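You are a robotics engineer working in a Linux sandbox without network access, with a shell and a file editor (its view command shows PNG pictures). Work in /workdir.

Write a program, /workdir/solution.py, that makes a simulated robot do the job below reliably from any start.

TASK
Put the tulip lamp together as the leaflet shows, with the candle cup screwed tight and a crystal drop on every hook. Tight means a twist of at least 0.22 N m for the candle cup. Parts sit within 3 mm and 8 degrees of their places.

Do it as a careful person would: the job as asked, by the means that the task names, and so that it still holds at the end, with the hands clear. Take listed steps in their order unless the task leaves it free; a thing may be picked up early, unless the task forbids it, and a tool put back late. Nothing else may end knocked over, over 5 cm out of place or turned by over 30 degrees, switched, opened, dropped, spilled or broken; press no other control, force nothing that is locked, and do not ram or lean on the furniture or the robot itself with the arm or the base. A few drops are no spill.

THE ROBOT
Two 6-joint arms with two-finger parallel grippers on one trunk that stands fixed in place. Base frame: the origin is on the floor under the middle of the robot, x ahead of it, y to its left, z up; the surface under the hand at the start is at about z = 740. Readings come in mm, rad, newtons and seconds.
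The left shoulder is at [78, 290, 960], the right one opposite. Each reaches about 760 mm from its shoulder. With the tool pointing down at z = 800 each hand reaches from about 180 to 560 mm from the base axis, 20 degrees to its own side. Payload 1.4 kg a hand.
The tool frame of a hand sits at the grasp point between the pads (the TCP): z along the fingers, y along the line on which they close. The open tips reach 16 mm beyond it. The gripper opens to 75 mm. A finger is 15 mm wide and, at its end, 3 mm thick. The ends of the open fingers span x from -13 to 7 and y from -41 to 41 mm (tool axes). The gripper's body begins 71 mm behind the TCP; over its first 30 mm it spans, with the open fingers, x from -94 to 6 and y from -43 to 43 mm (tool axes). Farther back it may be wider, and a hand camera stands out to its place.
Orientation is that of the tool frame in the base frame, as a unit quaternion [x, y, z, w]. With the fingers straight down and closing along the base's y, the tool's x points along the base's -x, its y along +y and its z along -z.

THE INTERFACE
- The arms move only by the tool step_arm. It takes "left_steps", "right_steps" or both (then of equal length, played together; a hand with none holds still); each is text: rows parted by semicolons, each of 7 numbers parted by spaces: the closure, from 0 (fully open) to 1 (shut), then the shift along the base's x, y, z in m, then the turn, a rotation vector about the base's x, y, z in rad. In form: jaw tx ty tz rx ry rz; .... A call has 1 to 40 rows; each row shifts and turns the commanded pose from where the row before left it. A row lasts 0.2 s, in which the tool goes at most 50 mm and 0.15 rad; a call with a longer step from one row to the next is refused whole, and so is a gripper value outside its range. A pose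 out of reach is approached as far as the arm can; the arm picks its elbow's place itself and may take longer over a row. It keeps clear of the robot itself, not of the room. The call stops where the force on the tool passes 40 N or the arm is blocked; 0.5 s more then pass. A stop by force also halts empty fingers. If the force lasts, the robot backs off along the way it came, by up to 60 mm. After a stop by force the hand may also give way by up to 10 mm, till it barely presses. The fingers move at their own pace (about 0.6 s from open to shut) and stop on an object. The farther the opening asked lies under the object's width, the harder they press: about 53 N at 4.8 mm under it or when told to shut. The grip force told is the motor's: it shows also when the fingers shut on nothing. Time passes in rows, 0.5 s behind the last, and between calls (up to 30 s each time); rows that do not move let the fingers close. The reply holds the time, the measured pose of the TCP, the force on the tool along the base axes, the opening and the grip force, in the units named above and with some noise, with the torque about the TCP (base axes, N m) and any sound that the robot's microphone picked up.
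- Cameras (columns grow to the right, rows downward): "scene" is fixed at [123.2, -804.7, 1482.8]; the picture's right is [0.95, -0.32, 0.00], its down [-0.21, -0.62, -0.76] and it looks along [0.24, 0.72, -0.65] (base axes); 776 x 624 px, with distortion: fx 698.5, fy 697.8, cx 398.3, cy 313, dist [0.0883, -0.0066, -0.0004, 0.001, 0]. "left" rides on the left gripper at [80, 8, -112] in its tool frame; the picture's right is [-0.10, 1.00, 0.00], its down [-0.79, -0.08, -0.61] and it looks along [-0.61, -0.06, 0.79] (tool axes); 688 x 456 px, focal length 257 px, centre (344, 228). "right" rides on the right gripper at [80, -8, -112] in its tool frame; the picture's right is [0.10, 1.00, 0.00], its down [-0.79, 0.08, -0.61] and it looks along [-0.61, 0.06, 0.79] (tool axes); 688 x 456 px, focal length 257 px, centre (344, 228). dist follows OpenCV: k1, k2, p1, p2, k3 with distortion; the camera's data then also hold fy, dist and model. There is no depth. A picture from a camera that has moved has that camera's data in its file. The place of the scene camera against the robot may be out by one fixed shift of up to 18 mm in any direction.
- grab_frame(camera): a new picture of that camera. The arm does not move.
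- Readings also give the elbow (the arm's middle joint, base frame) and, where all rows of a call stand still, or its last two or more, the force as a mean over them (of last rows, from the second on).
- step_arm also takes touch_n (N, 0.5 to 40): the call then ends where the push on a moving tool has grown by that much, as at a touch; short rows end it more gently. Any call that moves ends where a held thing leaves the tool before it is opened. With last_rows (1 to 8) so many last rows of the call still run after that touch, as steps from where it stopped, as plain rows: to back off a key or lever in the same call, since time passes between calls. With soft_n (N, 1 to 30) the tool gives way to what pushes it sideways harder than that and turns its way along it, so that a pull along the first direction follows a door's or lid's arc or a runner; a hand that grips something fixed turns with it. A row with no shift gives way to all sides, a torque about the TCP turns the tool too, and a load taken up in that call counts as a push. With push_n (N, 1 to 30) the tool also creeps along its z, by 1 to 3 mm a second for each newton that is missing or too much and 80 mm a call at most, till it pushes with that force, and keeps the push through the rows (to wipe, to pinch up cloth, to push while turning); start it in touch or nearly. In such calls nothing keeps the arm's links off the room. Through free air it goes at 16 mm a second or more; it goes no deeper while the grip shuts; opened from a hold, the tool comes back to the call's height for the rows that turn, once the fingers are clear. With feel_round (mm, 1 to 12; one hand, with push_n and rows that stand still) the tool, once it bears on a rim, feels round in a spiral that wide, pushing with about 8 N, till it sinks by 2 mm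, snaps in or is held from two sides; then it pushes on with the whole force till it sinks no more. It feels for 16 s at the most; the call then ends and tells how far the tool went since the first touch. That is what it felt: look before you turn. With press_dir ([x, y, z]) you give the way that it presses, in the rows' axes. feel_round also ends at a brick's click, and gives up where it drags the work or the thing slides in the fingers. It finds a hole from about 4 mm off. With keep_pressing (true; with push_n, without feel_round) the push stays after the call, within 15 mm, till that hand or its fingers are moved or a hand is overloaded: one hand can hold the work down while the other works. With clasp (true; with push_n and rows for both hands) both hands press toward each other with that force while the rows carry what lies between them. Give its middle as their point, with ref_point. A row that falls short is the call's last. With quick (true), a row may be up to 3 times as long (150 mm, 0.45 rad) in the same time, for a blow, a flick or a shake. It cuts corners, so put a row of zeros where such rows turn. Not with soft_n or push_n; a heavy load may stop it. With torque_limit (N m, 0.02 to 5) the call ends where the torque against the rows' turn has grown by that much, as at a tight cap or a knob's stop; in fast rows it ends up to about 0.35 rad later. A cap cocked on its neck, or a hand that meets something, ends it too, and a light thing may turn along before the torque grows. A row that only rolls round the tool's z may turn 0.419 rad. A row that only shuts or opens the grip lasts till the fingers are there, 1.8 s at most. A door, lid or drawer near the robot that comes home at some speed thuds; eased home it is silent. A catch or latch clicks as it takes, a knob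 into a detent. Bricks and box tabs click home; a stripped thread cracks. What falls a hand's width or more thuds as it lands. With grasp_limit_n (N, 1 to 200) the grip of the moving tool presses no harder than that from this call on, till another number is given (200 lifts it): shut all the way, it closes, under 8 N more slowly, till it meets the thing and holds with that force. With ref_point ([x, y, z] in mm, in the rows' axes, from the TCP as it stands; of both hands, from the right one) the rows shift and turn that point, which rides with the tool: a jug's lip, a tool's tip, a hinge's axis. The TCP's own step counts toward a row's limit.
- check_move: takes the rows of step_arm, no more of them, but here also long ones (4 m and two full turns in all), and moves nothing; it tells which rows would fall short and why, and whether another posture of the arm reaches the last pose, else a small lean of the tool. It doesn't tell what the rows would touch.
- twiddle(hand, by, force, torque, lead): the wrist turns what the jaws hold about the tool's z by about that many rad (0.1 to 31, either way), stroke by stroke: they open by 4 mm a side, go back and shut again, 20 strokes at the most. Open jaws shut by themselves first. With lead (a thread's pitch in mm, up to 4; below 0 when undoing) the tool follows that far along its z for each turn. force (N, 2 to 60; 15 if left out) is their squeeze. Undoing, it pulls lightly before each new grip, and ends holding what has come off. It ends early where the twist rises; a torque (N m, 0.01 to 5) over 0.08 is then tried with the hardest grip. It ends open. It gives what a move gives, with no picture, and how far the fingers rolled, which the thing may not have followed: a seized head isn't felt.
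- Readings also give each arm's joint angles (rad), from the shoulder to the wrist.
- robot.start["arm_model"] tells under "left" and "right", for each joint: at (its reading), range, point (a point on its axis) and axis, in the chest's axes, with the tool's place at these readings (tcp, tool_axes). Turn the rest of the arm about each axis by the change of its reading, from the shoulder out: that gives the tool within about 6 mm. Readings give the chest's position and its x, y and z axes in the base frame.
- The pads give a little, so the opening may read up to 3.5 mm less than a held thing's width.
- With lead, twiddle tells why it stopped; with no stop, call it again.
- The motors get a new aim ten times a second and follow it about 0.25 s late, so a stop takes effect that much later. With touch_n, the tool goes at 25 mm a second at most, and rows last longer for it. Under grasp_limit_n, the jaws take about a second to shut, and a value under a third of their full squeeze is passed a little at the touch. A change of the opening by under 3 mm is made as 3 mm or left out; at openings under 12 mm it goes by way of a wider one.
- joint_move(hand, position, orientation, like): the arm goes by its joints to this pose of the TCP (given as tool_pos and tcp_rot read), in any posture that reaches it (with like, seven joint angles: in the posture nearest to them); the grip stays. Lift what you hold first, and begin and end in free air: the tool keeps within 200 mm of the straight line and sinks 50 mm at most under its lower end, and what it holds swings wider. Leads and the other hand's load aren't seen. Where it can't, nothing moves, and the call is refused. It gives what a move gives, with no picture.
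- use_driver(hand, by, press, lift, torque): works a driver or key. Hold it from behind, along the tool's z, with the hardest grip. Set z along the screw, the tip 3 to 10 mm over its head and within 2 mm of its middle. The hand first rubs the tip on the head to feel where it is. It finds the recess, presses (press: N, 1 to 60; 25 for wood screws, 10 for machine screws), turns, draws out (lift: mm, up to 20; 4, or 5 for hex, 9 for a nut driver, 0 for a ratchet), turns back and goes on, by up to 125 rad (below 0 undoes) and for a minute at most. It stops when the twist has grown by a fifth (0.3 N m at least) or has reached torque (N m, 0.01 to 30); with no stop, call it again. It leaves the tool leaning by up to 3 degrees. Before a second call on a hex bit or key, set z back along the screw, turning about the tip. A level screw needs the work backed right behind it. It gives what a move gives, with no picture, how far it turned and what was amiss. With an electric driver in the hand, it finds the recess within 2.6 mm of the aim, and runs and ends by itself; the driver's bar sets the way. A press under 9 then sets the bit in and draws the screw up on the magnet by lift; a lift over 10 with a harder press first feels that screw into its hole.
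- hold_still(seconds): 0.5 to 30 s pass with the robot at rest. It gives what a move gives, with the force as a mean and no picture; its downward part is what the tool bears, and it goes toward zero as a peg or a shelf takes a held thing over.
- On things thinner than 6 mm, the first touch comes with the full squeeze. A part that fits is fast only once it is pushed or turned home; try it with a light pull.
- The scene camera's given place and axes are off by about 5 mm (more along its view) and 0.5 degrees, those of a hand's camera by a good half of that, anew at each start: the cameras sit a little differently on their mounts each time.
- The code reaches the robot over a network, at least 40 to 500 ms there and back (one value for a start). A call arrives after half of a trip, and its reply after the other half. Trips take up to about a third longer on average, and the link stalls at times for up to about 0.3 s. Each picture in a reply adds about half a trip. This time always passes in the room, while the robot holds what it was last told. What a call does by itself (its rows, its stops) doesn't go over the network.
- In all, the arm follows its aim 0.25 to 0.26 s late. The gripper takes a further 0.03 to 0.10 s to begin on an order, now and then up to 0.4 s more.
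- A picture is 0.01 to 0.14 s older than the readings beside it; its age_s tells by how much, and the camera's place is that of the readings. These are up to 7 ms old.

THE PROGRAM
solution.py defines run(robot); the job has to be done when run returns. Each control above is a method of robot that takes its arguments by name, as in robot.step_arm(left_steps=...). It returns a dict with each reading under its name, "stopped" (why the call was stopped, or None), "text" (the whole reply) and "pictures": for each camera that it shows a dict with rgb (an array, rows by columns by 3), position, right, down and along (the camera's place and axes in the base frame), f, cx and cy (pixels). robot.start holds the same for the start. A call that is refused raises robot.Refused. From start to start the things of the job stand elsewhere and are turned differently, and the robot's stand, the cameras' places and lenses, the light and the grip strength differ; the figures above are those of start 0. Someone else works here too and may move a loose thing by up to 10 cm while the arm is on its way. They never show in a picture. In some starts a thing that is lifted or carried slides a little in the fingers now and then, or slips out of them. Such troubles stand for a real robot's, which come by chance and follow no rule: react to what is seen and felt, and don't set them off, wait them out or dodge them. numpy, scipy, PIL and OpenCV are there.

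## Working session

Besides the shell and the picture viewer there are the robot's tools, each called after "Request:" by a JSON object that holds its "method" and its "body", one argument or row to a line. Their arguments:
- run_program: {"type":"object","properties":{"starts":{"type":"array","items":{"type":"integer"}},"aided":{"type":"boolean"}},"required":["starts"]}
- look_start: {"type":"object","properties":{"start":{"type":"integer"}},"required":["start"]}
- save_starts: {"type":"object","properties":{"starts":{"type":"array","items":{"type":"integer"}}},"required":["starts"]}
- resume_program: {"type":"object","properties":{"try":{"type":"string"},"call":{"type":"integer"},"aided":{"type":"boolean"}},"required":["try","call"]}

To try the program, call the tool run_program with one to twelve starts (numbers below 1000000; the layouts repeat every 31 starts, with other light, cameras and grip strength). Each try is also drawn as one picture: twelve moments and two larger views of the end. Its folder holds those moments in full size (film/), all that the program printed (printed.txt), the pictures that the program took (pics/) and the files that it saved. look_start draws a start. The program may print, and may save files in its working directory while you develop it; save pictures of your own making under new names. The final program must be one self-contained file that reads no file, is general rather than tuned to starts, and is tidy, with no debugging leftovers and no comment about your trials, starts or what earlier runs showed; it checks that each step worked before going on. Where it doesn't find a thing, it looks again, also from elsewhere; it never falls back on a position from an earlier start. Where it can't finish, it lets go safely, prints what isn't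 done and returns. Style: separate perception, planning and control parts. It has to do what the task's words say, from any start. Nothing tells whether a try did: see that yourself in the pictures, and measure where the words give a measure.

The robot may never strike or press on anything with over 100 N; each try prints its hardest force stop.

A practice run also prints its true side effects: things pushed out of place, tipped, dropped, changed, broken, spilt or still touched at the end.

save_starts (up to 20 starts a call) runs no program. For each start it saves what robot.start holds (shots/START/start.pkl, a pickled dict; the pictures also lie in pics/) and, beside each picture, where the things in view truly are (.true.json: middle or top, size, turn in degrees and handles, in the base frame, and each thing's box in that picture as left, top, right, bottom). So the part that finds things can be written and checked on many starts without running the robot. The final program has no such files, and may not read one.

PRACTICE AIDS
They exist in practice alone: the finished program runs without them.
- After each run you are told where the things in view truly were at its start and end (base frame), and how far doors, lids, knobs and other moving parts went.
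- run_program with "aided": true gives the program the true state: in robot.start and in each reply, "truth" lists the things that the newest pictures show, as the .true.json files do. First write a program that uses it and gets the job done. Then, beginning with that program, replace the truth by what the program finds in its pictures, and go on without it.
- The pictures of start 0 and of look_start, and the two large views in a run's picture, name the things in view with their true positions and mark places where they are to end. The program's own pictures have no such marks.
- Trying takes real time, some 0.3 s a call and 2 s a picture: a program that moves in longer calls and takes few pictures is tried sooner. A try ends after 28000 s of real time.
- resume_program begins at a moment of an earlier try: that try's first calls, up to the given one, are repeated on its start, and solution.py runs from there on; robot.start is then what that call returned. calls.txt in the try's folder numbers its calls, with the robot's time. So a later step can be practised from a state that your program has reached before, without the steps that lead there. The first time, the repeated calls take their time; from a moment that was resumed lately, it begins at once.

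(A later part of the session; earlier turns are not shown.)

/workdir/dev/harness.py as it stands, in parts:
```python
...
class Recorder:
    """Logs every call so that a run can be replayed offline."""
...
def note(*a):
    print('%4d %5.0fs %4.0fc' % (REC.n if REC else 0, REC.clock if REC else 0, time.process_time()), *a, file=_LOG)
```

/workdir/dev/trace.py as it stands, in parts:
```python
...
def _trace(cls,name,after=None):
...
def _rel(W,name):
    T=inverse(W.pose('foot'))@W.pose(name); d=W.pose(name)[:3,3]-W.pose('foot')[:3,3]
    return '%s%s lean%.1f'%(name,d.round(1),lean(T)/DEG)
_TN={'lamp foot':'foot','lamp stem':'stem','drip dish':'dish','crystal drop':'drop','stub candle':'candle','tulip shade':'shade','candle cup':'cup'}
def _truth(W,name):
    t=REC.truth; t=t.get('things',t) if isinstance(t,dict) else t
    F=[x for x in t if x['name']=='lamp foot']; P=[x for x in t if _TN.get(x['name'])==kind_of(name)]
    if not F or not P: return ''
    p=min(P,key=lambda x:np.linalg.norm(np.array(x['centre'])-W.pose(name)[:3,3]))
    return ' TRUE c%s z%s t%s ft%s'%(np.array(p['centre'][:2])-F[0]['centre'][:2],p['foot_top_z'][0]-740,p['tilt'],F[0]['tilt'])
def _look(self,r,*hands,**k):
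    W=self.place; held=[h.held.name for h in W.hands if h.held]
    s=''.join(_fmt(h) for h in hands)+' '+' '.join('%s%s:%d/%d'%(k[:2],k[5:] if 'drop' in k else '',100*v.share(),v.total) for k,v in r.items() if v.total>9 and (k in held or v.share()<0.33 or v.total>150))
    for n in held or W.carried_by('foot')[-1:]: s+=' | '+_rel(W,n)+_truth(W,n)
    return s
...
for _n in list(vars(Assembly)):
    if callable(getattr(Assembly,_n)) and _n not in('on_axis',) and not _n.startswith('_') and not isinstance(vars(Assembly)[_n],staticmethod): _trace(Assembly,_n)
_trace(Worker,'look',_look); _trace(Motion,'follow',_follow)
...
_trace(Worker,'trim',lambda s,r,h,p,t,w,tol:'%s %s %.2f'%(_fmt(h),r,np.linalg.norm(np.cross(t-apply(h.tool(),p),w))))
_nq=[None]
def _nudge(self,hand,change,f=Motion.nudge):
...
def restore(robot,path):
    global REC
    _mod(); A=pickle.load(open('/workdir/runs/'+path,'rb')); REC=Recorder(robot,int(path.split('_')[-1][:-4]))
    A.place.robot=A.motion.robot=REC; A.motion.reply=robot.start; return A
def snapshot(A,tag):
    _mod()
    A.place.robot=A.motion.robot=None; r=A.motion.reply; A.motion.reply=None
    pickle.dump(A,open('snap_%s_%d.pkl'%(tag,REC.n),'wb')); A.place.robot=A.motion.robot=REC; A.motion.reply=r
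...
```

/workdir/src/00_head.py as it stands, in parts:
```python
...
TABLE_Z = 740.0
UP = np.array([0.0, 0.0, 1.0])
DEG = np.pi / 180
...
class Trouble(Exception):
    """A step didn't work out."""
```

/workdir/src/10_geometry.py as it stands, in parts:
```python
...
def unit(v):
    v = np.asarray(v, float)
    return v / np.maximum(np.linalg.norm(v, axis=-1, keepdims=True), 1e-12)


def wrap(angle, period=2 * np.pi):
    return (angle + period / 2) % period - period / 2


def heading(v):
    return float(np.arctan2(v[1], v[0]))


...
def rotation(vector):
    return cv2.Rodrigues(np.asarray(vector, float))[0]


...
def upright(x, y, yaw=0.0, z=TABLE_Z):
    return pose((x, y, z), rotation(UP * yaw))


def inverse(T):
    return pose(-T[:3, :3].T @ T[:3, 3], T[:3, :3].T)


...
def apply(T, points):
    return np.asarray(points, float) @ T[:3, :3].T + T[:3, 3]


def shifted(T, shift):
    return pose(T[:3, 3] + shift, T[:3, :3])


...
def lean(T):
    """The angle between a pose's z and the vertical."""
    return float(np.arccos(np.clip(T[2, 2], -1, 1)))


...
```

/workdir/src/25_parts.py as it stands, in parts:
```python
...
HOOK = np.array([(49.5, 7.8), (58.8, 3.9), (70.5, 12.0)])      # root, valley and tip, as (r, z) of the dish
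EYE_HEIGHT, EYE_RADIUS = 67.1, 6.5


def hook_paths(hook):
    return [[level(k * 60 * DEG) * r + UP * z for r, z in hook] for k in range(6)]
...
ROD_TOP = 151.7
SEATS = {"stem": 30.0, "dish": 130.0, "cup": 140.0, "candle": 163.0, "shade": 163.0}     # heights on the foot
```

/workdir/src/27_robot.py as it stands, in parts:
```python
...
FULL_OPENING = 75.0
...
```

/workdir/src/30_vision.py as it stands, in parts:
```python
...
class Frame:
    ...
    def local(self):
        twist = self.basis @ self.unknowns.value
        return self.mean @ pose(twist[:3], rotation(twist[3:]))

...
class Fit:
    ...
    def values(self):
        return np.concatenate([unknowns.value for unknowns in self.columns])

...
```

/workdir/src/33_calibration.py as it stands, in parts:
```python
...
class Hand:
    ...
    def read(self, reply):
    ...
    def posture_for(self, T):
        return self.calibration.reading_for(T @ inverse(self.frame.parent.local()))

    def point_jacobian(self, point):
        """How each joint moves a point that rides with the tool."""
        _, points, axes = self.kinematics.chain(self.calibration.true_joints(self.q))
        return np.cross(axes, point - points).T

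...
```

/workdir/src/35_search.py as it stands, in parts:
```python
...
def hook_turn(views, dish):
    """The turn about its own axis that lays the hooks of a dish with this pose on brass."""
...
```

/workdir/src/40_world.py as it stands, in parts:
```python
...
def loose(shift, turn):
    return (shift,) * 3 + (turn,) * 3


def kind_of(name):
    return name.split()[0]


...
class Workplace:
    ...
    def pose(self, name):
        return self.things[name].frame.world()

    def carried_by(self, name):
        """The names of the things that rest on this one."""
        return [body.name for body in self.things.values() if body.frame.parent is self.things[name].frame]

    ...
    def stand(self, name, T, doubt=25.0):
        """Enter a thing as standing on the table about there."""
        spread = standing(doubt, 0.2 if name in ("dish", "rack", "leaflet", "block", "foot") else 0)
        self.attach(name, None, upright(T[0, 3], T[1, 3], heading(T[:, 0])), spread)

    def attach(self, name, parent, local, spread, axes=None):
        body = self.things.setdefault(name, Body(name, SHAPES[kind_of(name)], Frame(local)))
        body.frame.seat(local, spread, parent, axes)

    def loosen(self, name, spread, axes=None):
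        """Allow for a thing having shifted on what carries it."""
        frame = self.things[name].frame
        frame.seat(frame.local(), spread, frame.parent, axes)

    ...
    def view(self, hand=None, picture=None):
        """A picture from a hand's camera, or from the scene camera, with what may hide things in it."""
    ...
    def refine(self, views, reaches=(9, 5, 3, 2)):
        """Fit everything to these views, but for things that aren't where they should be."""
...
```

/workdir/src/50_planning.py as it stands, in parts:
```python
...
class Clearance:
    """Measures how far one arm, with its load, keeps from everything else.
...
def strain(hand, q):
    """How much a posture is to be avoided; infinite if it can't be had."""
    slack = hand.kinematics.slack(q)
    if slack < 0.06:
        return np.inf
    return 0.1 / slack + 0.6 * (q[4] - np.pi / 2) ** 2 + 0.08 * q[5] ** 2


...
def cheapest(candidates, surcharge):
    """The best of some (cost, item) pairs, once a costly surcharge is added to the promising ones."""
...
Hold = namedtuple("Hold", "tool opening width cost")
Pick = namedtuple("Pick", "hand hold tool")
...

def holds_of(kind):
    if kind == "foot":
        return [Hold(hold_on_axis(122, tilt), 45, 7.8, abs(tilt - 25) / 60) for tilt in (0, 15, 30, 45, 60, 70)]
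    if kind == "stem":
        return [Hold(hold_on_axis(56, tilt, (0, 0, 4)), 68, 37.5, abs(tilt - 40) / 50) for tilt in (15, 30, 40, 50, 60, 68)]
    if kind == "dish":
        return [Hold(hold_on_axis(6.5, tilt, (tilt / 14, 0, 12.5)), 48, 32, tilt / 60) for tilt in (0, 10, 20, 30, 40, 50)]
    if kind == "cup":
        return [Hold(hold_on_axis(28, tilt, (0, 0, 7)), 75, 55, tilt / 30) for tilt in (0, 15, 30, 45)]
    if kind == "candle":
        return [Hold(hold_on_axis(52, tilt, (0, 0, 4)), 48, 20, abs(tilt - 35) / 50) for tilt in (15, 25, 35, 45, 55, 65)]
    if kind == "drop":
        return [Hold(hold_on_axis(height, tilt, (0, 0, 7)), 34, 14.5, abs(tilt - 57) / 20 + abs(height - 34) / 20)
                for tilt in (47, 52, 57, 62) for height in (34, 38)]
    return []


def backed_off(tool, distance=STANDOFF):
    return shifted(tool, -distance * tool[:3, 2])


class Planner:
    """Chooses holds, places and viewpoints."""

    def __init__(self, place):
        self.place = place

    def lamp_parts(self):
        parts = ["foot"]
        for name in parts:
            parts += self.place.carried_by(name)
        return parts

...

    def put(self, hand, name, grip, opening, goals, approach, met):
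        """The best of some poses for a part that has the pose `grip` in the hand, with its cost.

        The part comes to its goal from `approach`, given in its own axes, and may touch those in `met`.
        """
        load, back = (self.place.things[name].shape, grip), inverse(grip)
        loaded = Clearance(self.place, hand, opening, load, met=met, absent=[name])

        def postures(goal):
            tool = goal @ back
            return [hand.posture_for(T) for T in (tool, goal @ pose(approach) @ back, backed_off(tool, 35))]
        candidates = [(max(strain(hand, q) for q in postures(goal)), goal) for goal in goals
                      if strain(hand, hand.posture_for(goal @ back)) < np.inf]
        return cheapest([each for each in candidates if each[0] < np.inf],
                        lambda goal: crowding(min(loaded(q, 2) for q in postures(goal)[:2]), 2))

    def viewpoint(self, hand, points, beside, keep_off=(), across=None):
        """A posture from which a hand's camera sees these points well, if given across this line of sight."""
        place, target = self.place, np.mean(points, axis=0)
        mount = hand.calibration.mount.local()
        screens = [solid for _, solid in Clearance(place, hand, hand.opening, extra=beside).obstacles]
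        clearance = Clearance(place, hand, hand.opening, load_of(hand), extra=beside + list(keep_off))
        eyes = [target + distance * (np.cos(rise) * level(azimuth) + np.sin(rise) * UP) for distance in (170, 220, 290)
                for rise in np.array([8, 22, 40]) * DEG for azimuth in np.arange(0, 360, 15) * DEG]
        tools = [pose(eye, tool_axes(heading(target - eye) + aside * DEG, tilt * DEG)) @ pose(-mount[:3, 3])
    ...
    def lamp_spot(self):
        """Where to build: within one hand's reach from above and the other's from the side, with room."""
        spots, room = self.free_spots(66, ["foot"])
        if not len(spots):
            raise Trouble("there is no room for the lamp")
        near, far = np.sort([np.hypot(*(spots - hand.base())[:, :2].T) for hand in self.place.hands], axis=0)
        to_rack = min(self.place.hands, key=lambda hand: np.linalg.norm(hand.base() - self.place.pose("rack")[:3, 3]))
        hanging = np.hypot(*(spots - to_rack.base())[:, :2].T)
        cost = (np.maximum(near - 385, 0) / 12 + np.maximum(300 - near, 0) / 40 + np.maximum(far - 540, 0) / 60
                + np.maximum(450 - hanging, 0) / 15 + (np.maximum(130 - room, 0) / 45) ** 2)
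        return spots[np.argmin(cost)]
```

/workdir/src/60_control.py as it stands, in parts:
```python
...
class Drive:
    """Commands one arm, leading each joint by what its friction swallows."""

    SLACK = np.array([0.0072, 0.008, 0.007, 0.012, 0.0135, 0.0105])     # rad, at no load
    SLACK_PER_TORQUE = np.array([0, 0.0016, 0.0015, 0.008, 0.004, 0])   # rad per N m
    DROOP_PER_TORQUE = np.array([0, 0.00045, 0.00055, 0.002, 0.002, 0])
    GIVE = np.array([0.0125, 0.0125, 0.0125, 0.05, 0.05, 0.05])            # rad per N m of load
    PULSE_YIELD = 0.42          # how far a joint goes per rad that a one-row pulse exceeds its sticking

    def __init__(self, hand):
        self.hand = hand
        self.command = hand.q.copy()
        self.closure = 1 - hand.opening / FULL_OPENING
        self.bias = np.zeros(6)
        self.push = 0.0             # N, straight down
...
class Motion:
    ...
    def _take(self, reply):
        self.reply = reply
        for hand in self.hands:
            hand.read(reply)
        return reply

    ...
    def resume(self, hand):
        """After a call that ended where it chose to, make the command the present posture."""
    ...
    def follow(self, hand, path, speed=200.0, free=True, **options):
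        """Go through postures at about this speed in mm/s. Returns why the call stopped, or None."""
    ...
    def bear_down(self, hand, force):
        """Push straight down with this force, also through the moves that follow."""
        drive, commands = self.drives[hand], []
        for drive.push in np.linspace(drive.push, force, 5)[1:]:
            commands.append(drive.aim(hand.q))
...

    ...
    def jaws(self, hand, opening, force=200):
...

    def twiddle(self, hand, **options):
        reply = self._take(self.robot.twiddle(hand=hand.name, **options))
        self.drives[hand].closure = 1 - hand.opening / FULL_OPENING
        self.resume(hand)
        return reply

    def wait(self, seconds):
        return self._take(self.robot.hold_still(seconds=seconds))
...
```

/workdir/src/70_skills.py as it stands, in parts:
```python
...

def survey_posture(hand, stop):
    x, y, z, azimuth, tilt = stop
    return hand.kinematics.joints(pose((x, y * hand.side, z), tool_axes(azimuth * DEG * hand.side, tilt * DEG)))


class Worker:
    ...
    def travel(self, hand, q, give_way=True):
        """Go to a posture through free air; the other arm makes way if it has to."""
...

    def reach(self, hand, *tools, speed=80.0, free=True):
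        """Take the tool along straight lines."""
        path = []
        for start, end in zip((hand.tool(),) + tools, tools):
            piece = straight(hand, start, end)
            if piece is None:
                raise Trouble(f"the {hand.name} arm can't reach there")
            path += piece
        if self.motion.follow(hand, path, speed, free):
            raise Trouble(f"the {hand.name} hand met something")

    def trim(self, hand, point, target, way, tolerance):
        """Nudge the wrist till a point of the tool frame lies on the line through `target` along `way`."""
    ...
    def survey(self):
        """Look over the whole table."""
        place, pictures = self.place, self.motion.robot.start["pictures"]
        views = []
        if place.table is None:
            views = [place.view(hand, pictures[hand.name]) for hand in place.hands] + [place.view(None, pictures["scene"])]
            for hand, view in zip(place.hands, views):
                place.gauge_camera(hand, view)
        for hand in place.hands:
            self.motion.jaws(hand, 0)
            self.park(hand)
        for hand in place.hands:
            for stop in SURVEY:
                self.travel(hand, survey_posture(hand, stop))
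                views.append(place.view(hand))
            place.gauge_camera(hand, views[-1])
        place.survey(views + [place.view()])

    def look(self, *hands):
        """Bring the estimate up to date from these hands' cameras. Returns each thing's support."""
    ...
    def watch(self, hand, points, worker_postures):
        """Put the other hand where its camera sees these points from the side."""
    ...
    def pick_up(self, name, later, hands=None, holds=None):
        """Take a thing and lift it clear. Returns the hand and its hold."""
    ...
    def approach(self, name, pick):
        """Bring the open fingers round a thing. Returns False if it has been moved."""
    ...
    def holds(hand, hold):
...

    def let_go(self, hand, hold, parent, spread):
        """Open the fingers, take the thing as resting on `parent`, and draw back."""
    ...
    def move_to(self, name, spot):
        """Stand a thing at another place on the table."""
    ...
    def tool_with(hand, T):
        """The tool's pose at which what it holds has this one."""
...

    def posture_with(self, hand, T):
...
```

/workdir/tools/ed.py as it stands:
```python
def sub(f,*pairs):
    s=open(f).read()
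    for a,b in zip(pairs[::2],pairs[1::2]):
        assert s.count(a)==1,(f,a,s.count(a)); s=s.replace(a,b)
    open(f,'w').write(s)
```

```bash
cd /workdir
python3 - <<'E'
exec(open('tools/ed.py').read())
sub('src/60_control.py','0.0125, 0.05, 0.05, 0.05]) ','0.0125, 0.085, 0.085, 0.085]) ',
'''    def twiddle(self, hand, **options):
        reply = self._take(self.robot.twiddle(hand=hand.name, **options))
        self.drives[hand].closure = 1 - hand.opening / FULL_OPENING
        self.resume(hand)
        return reply

''','''    def twist(self, hand):
        """How hard the hand turns clockwise, seen from above."""
        return self.reply[f"{hand.name}_moment"][2]

''')
sub('src/50_planning.py','''                for tilt in (47, 52, 57, 62) for height in (34, 38)]
    return []
''','''                for tilt in (47, 52, 57, 62) for height in (34, 38)]
    return [Hold(pinch_on_rim(swing, side), 26, 2.5, 0.5 * (swing / 30) ** 2) for swing in (0, 15, 30, 45, 58) for side in (1, -1)]
''','''def holds_of(kind):''','''def pinch_on_rim(swing, side):
    """The tool pose that has the shade's flared lip between the pads, swung in the plane of that lip."""
    flare = rotation([0, -SHADE_FLARE, 0]) @ np.diag([-1.0, 1, -1]) @ rotation(UP * side * 90 * DEG)
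    return pose((-SHADE_LIP[0], 0, SHADE_LIP[1]), flare @ rotation([0, swing * DEG, 0])) @ pose((-swing / 20, 0, -9.5))


def holds_of(kind):''',
'''    def viewpoint(''','''    def turning(self, wanted):
        """A hand and hold that turn the cup clockwise, with the turn to begin at and the longest stroke."""
        T, step = self.place.pose("cup"), 10 * DEG
        candidates = []
        for hand, hold in product(self.place.hands, holds_of("cup")):
            postures = [hand.posture_for(on_cup(T, hold, k * step)) for k in range(36)]
            run = longest_run([strain(hand, q) < 2.2 for q in postures])
            if len(run) > 3:
                candidates.append((hold.cost + max(wanted / step / len(run), 1), (hand, hold, postures, run)))

        def surcharge(candidate):
            hand, hold, postures, run = candidate
            clearance = Clearance(self.place, hand, hold.opening, felt=["cup"])
            before, run[:] = len(run), longest_run([k in run and clearance(postures[k], 6) >= 6 for k in range(36)])
            return max(wanted / step / len(run), 1) - max(wanted / step / before, 1) if len(run) > 3 else np.inf
        best = cheapest(candidates, surcharge)[1]
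        if best is None:
            raise Trouble("no hand can turn the cup")
        hand, hold, _, run = best
        stroke = min(wanted, (len(run) - 1) * step)
        return hand, hold, run[0] * step + ((len(run) - 1) * step + stroke) / 2, stroke

    def hanging(self, hand, name, grip, opening, hooks):
        """The best pose at which to leave a drop on one of these hooks, with its cost."""
        inward = np.sign((inverse(grip)[:3, 2])[0])
        goals = [hanging_pose(hook, (90 + 90 * inward + twist) * DEG) for hook in hooks for twist in (-14, 0, 14)]
        return self.put(hand, name, grip, opening, goals, (-26 * inward, 0, 12), ["dish"])

    def viewpoint(''',
'''class Planner:''','''def on_cup(T, hold, turn):
    return upright(T[0, 3], T[1, 3], turn, T[2, 3]) @ hold.tool


def hanging_pose(hook, turn):
    """Where a drop hangs. A hook's pose lies on the dish's axis, with x along the hook."""
    return hook @ upright(HOOK[1, 0], 0, turn, HOOK[1, 1] - EYE_PLAY - EYE_HEIGHT)


def longest_run(flags):
    """The indices of the longest unbroken stretch of true flags that lie on a circle."""
    best, run = [], []
    for k in list(range(len(flags))) * 2:
        run = (run + [k])[-len(flags):] if flags[k] else []
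        best = max(best, run, key=len)
    return best


class Planner:''',
'''cost = (np.maximum(near - 385, 0) / 12 +''','''cost = (np.maximum(near - 385, 0) / 50 + np.maximum(near - 480, 0) / 10 +''',
'''np.maximum(far - 540, 0) / 60
                + ''','''np.maximum(far - 540, 0) / 50
                + ''')
sub('src/25_parts.py','EYE_HEIGHT, EYE_RADIUS = 67.1, 6.5\n','EYE_HEIGHT, EYE_RADIUS = 67.1, 6.5\nEYE_PLAY = 4.2                                                 # how far a hook can be off the eye\'s middle\nSHADE_LIP, SHADE_FLARE = (39.0, 115.0), 34 * DEG               # (r, z) of the flared lip, and its lean\n')
sub('src/70_skills.py','''    def reach(self, hand, *tools, speed=80.0, free=True):
        """Take the tool along straight lines."""''','''    def reach(self, hand, *tools, speed=80.0, free=True):
        """Take the tool along straight lines. Unless it moves `free`, it goes on pressing at the end."""''',
'''        self.motion.jaws(hand, 0)
        if not self.holds''','''        self.motion.jaws(hand, 0, GRIP_FORCES.get(kind_of(name), 200))
        if not self.holds''',
'''def survey_posture(''','''GRIP_FORCES = {"shade": 25, "candle": 20, "drop": 25}            # N; the other parts get the full squeeze


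def survey_posture(''','''5)]


GRIP''','''5)]
GRIP''')
E
cat > src/80_job.py <<'E'
# ======================================================================
# The job
# ======================================================================

# The heights on the foot at which a part's lower end is clear of the lamp, and at which it begins to fit.
TOPS = {"stem": ROD_TOP, "dish": ROD_TOP, "cup": ROD_TOP, "candle": SEATS["cup"] + 40, "shade": SEATS["candle"] + 82}
ENTRIES = dict(TOPS, shade=SEATS["cup"] + 36)
THREAD_START = 143.5


class Assembly(Worker):
    """The steps of the leaflet."""

    HOVER = 7.0
    TIGHT, AMPLY_TIGHT = 0.33, 0.45     # N m over the wrist's own friction; 0.22 is asked for

    def __init__(self, robot):
        super().__init__(robot)
        self.hung = {}                  # the number of each drop's hook

    def on_axis(self, height, turn=0.0):
        return self.place.pose("foot") @ upright(0, 0, turn, height)

    def set_foot(self):
        spot = self.planner.lamp_spot()
        if np.linalg.norm(spot - self.place.pose("foot")[:3, 3]) > 20:
            self.move_to("foot", spot)

    # ---- parts that go on the lamp's axis

    def bring(self, name):
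        """Take a part and hold it over the lamp, watched by the other hand. Returns hand, hold and turn."""
        goals = [self.on_axis(SEATS[name], turn * DEG) for turn in range(0, 360, 10)]
        rise = TOPS[name] + 18 - SEATS[name]

        def put(hand, grip, hold):
            return self.planner.put(hand, name, grip, hold.opening, goals, rise * UP, self.planner.lamp_parts())
        hand, hold = self.pick_up(name, lambda hand, hold: put(hand, inverse(hold.tool), hold)[0])
        goal = put(hand, hand.held.frame.local(), hold)[1]
        if goal is None:
            raise Trouble(f"the {name} can't be brought to the lamp")
        postures = [self.posture_with(hand, T) for T in (shifted(goal, rise * UP), goal)]
        self.travel(hand, postures[0])
        self.watch(hand, [self.on_axis(ENTRIES[name] + z)[:3, 3] for z in (-25, -5, 10, 30)], postures)
        return hand, hold, heading((inverse(self.place.pose("foot")) @ goal)[:, 0])

    def enter(self, name, hand, turn, depth):
        """Line a held part up with the lamp's axis and lower it this far past the entry."""
        place = self.place
        self.look(*place.hands)
        for _ in range(4):
            heights = [z + self.HOVER for z in (TOPS[name], ENTRIES[name]) if TABLE_Z + z < place.pose(name)[2, 3]]
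            self.reach(hand, *(self.tool_with(hand, self.on_axis(z, turn))
                               for z in heights + [ENTRIES[name] + self.HOVER]), speed=50.0)
            for _ in range(3):
                self.look(*place.hands)
                before, mouth = hand.q, place.pose(name)[:3, 3]
                sinking = hand.point_jacobian(mouth)[:, 1]
                self.trim(hand, hand.held.frame.local()[:3, 3], self.on_axis(ENTRIES[name])[:3, 3], unit(sinking), 0.5)
                if np.abs(hand.q - before).max() < 0.004:
                    break
            sink = (ENTRIES[name] - depth + TABLE_Z - place.pose(name)[2, 3]) / sinking[2]
            self.motion.follow(hand, [hand.q + [0, sink, 0, 0, 0, 0]], 20.0, free=False)
            self.look(*place.hands)
            if place.pose(name)[2, 3] < TABLE_Z + ENTRIES[name] - 3.5:
                return
        raise Trouble(f"the {name} doesn't go on")

    def fit(self, name, seat):
        hand, hold, turn = self.bring(name)
        self.enter(name, hand, turn, 8.0)
        self.reach(hand, self.tool_with(hand, self.on_axis(seat - 2, turn)), speed=50.0, free=False)
        self.let_go(hand, hold, "foot", (1, 1, 3, 0.02, 0.02, 0.05))
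        self.look(*self.place.hands)

    # ---- turning the cup

    def swing(self, hand, hold, start, end, speed=300.0, free=False):
        """Take the hand round the cup from one turn to another."""
        T = self.place.pose("cup")
        turns = np.linspace(start, end, int(abs(end - start) / 0.1) + 2)[1:]
        self.reach(hand, *(on_cup(T, hold, turn) for turn in turns), speed=speed, free=free)

    def get_round_cup(self, hand, hold, turn):
        tool = on_cup(self.place.pose("cup"), hold, turn)
        if not self.approach("cup", Pick(hand, hold, tool)):
            raise Trouble("the lamp has been moved")

    def grip_cup(self, hand, hold):
        self.motion.jaws(hand, 0)
        if not self.holds(hand, hold):
            raise Trouble("the fingers missed the cup")

    def release_cup(self, hand, hold, turned_by):
        """Open the fingers and see how the lamp stands. Returns how far it has turned more than expected."""
        place = self.place
        self.motion.jaws(hand, hold.opening)
        place.stand("foot", place.pose("foot") @ upright(0, 0, turned_by, 0), 3.0)
        views = [place.view(hand)]
        place.refine(views)
        extra = hook_turn(views, place.pose("dish"))
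        place.stand("foot", place.pose("foot") @ upright(0, 0, extra, 0), 2.0)
        place.loosen("cup", (0, 0, 1, 0, 0, 0))
        place.refine(views, (5, 3, 2))
        return extra

    def screw_cup(self):
        """Run the cup down till the lamp turns along; then bear down on it and tighten it."""
        hand, hold, start, stroke = self.planner.turning(210 * DEG)
        self.get_round_cup(hand, hold, start)
        twists = []
        for count in range(int(12 * np.pi / stroke)):
            if count:
                self.swing(hand, hold, start - stroke, start, free=True)
            self.grip_cup(hand, hold)
            self.swing(hand, hold, start, start - stroke)
            twists.append(self.motion.twist(hand))
            dragged = abs(self.release_cup(hand, hold, 0.0)) > 10 * DEG
            if (dragged or twists[-1] > np.median(twists) + 0.09) and count * stroke > 3 * np.pi:
                self.swing(hand, hold, start - stroke, start - stroke / 4, free=True)
                if self.tighten(hand, hold, start - stroke / 4, start - stroke, min(np.median(twists), 0.15)):
                    self.reach(hand, backed_off(hand.tool(), 40))
                    return
        raise Trouble("the cup doesn't get tight")

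    def tighten(self, hand, hold, start, end, friction):
        self.grip_cup(hand, hold)
        turns, twist = np.arange(start, end, -8 * DEG), 0.0
        for k, (before, after) in enumerate(zip(turns, turns[1:])):
            if k in (0, 5):
                self.motion.bear_down(hand, 18 if k == 0 else 26)
            self.swing(hand, hold, before, after, speed=100.0)
            twist = max(twist, self.motion.twist(hand) - friction)
            if twist > self.AMPLY_TIGHT:
                break
        self.motion.bear_down(hand, 0)
        self.release_cup(hand, hold, 0.0)
        return twist > self.TIGHT

    def turn_lamp(self, angle):
        """Turn the whole lamp clockwise, the way that tightens the cup."""
        while angle > 3 * DEG:
            hand, hold, start, stroke = self.planner.turning(angle)
            self.get_round_cup(hand, hold, start)
            self.grip_cup(hand, hold)
            self.swing(hand, hold, start, start - stroke, speed=100.0)
            self.release_cup(hand, hold, -stroke)
            self.reach(hand, backed_off(hand.tool(), 40))
            angle -= stroke

    # ---- drops

    def hook(self, number, turn=0.0):
        return self.place.pose("dish") @ upright(0, 0, number * 60 * DEG + turn, 0)

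    def free_hooks(self):
        return [number for number in range(6) if number not in self.hung.values()]

    def present_hook(self, hand, name, hold):
        """Turn the lamp, if need be, till a free hook faces this hand."""
        step = 10 * DEG
        planner = copy(self.planner)
        costs = np.array([planner.hanging(hand, name, inverse(hold.tool), hold.opening, [self.hook(0, k * step)],
                                          self.hung)[0] for k in range(36)])
        if not np.isfinite(costs).any():
            raise Trouble("no hook can be reached")
        ease = np.maximum(costs.min() + 1.0 - costs, 0) ** 0.5
        gains = [sum(ease[(6 * number - k) % 36] for number in self.free_hooks()) for k in range(36)]
        if gains[0] < 0.4:
            self.turn_lamp(np.argmax(gains - np.arange(36) / 30) * step)

    def hang(self, name):
        place, planner = self.place, self.planner
        pick = planner.pick(name, lambda hand, hold: 0)
        if pick is None:
            raise Trouble(f"{name} is out of reach")
        self.present_hook(pick.hand, name, pick.hold)

        def put(hand, grip, hold):
            return planner.hanging(hand, name, grip, hold.opening, [self.hook(k) for k in self.free_hooks()])
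        hand, hold = self.pick_up(name, lambda hand, hold: put(hand, inverse(hold.tool), hold)[0])
        goal = put(hand, hand.held.frame.local(), hold)[1]
        if goal is None:
            raise Trouble(f"{name} can't be brought to a hook")
        number = min(self.free_hooks(), key=lambda k: np.linalg.norm(hanging_pose(self.hook(k), 0)[:3, 3] - goal[:3, 3]))
        turn = heading((inverse(self.hook(number)) @ goal)[:, 0])

        def eye_at(r, z):
            return self.tool_with(hand, self.hook(number) @ upright(r, 0, turn, z - EYE_HEIGHT))
        valley, tip = HOOK[1:]
        postures = [hand.posture_for(eye_at(*each)) for each in (tip + (22, 1), valley)]
        self.travel(hand, postures[0])
        self.watch(hand, apply(self.hook(number), [(r, 0, z) for r, z in (valley, tip, tip + (8, 0), valley - (0, 25))]), postures)
        self.look(*place.hands)
        self.reach(hand, eye_at(*tip + (7, 1)), speed=40.0)
        self.look(*place.hands)
        eye = apply(hand.held.frame.local(), EYE_HEIGHT * UP)
        self.trim(hand, eye, apply(self.hook(number), (tip[0], 0, tip[1])), self.hook(number)[:3, 0], 1.2)
        self.reach(hand, eye_at(*tip + (-1, -0.5)), eye_at(*valley + (0.5, 0.5)), speed=25.0)
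        self.look(*place.hands)
        self.reach(hand, eye_at(*valley - (0, EYE_PLAY)), speed=25.0)
        self.let_go(hand, hold, "dish", None)
        place.attach(name, place.things["dish"].frame, hanging_pose(upright(0, 0, number * 60 * DEG, 0), turn),
                     (2, 2, 2, 0.05, 0.05, 0.2))
        self.look(*place.hands)
        self.hung[name] = number
E
python3 - <<'E'
exec(open('tools/ed.py').read())
sub('src/80_job.py','''        planner = copy(self.planner)
        costs = np.array([planner.hanging(hand, name, inverse(hold.tool), hold.opening, [self.hook(0, k * step)],
                                          self.hung)[0] for k in range(36)])''','''        costs = np.array([self.planner.hanging(hand, name, inverse(hold.tool), hold.opening, [self.hook(0, k * step)],
                                               list(self.hung))[0] for k in range(36)])''','''"dish", None)''','''"dish", loose(2, 0.05))''')
sub('src/50_planning.py','def hanging(self, hand, name, grip, opening, hooks):','def hanging(self, hand, name, grip, opening, hooks, absent=()):','(-26 * inward, 0, 12), ["dish"])','(-33 * inward, 0, 13), ["dish"], absent)',
'goals, approach, met):','goals, approach, met, absent=()):','absent=[name])','absent=[name, *absent])')
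sub('dev/trace.py',"not in('on_axis',)","not in('on_axis','hook','free_hooks','swing','grip_cup')","_nq=[None]","_trace(Motion,'twist',lambda s,r,h:r); _trace(Planner,'turning',lambda s,r,w:(r[0].name,'tilt %.0f start %.0f stroke %.0f'%(180-lean(r[1].tool)/DEG,r[2]/DEG,r[3]/DEG)))",
"""    T=inverse(W.pose('foot'))@W.pose(name); d=W.pose(name)[:3,3]-W.pose('foot')[:3,3]
""","""    T=inverse(W.pose('foot'))@W.pose(name); d=W.pose(name)[:3,3]-W.pose('foot')[:3,3]
    if 'drop' in name:
        e=apply(inverse(W.pose('dish'))@W.pose(name),EYE_HEIGHT*UP); r=np.hypot(*e[:2]); c=apply(W.pose(name),37*UP)-W.pose('foot')[:3,3]
        return '%s eye r%.1f side%.1f z%.1f lean%.1f c%s z%.1f'%(name,r,r*wrap(heading(e),np.pi/3),e[2],lean(T)/DEG,c[:2],d[2])
""","for n in held or W.carried_by('foot')[-1:]:","for n in held or (W.carried_by('foot')[-1:] if not self.hung or 'candle' in W.carried_by('foot') else [])+W.carried_by('dish')[-1:]:","np.array(x['centre'])-W.pose(name)[:3,3]","np.array(x['centre'])-apply(W.pose(name),W.things[name].shape.middle)")
E
cat > dev/p_job.py <<'E'
STEPS=[('survey',),('set_foot',),('fit','stem',30.),('fit','dish',130.),('fit','cup',143.5),('screw_cup',)]+[('hang',None)]*6+[('fit','candle',163.),('fit','shade',163.)]
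def steps(A,first=0):
    try:
        for k,(f,*a) in list(enumerate(STEPS))[first:]:
            if k>1: snapshot(A,'s%d'%k)
            if f=='hang': a=[min((n for n in A.place.carried_by('rack')),key=lambda n:A.place.pose(n)[0,3])]
            getattr(A,f)(*a)
    except Exception:
        note(traceback.format_exc())
def run(robot):
    global REC
    if RESUME: return steps(restore(robot,RESUME),int(RESUME.split('snap_s')[1].split('_')[0]))
    REC=robot=Recorder(robot)
    steps(Assembly(robot))
E
cat > mk.sh <<'E'
#!/bin/bash
# mk.sh [snapshot path under runs/]: dev build
cd /workdir; echo "RESUME='$1'" > dev/resume.py; ./build.sh dev/harness.py dev/trace.py dev/p_job.py dev/resume.py
E
chmod +x mk.sh; ./mk.sh
```

```text
2303 solution.py
```

```bash
cd /workdir && ls && wc -l src/*.py dev/*.py && ls runs | tail -5
```

```text
build.sh
dev
mk.sh
pics
runs
shots
solution.py
src
start0
tools
view
    22 src/00_head.py
   110 src/10_geometry.py
   245 src/20_shapes.py
    51 src/25_parts.py
   138 src/27_robot.py
   277 src/30_vision.py
   126 src/33_calibration.py
   155 src/35_search.py
   172 src/40_world.py
   326 src/50_planning.py
   155 src/60_control.py
   193 src/70_skills.py
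   205 src/80_job.py
    10 dev/crop.py
    24 dev/harness.py
    39 dev/kin.py
    77 dev/off.py
    32 dev/p_calib.py
    52 dev/p_closeup.py
    15 dev/p_ctl.py
    27 dev/p_dead.py
    17 dev/p_grip.py
    25 dev/p_id.py
    38 dev/p_id2.py
    28 dev/p_id3.py
    14 dev/p_job.py
    20 dev/p_res.py
    11 dev/p_survey.py
    23 dev/probe.py
     1 dev/resume.py
    15 dev/t_all.py
    12 dev/t_det.py
    13 dev/t_det2.py
     5 dev/t_edge.py
    19 dev/t_err.py
    43 dev/t_err2.py
    12 dev/t_f.py
    31 dev/t_f2.py
    10 dev/t_fit.py
    50 dev/t_refine.py
    31 dev/t_shape.py
     5 dev/t_sur.py
    21 dev/t_top.py
    67 dev/trace.py
  2962 total
016_start27
017_start27
018_start27
019_start27
020_start27
```

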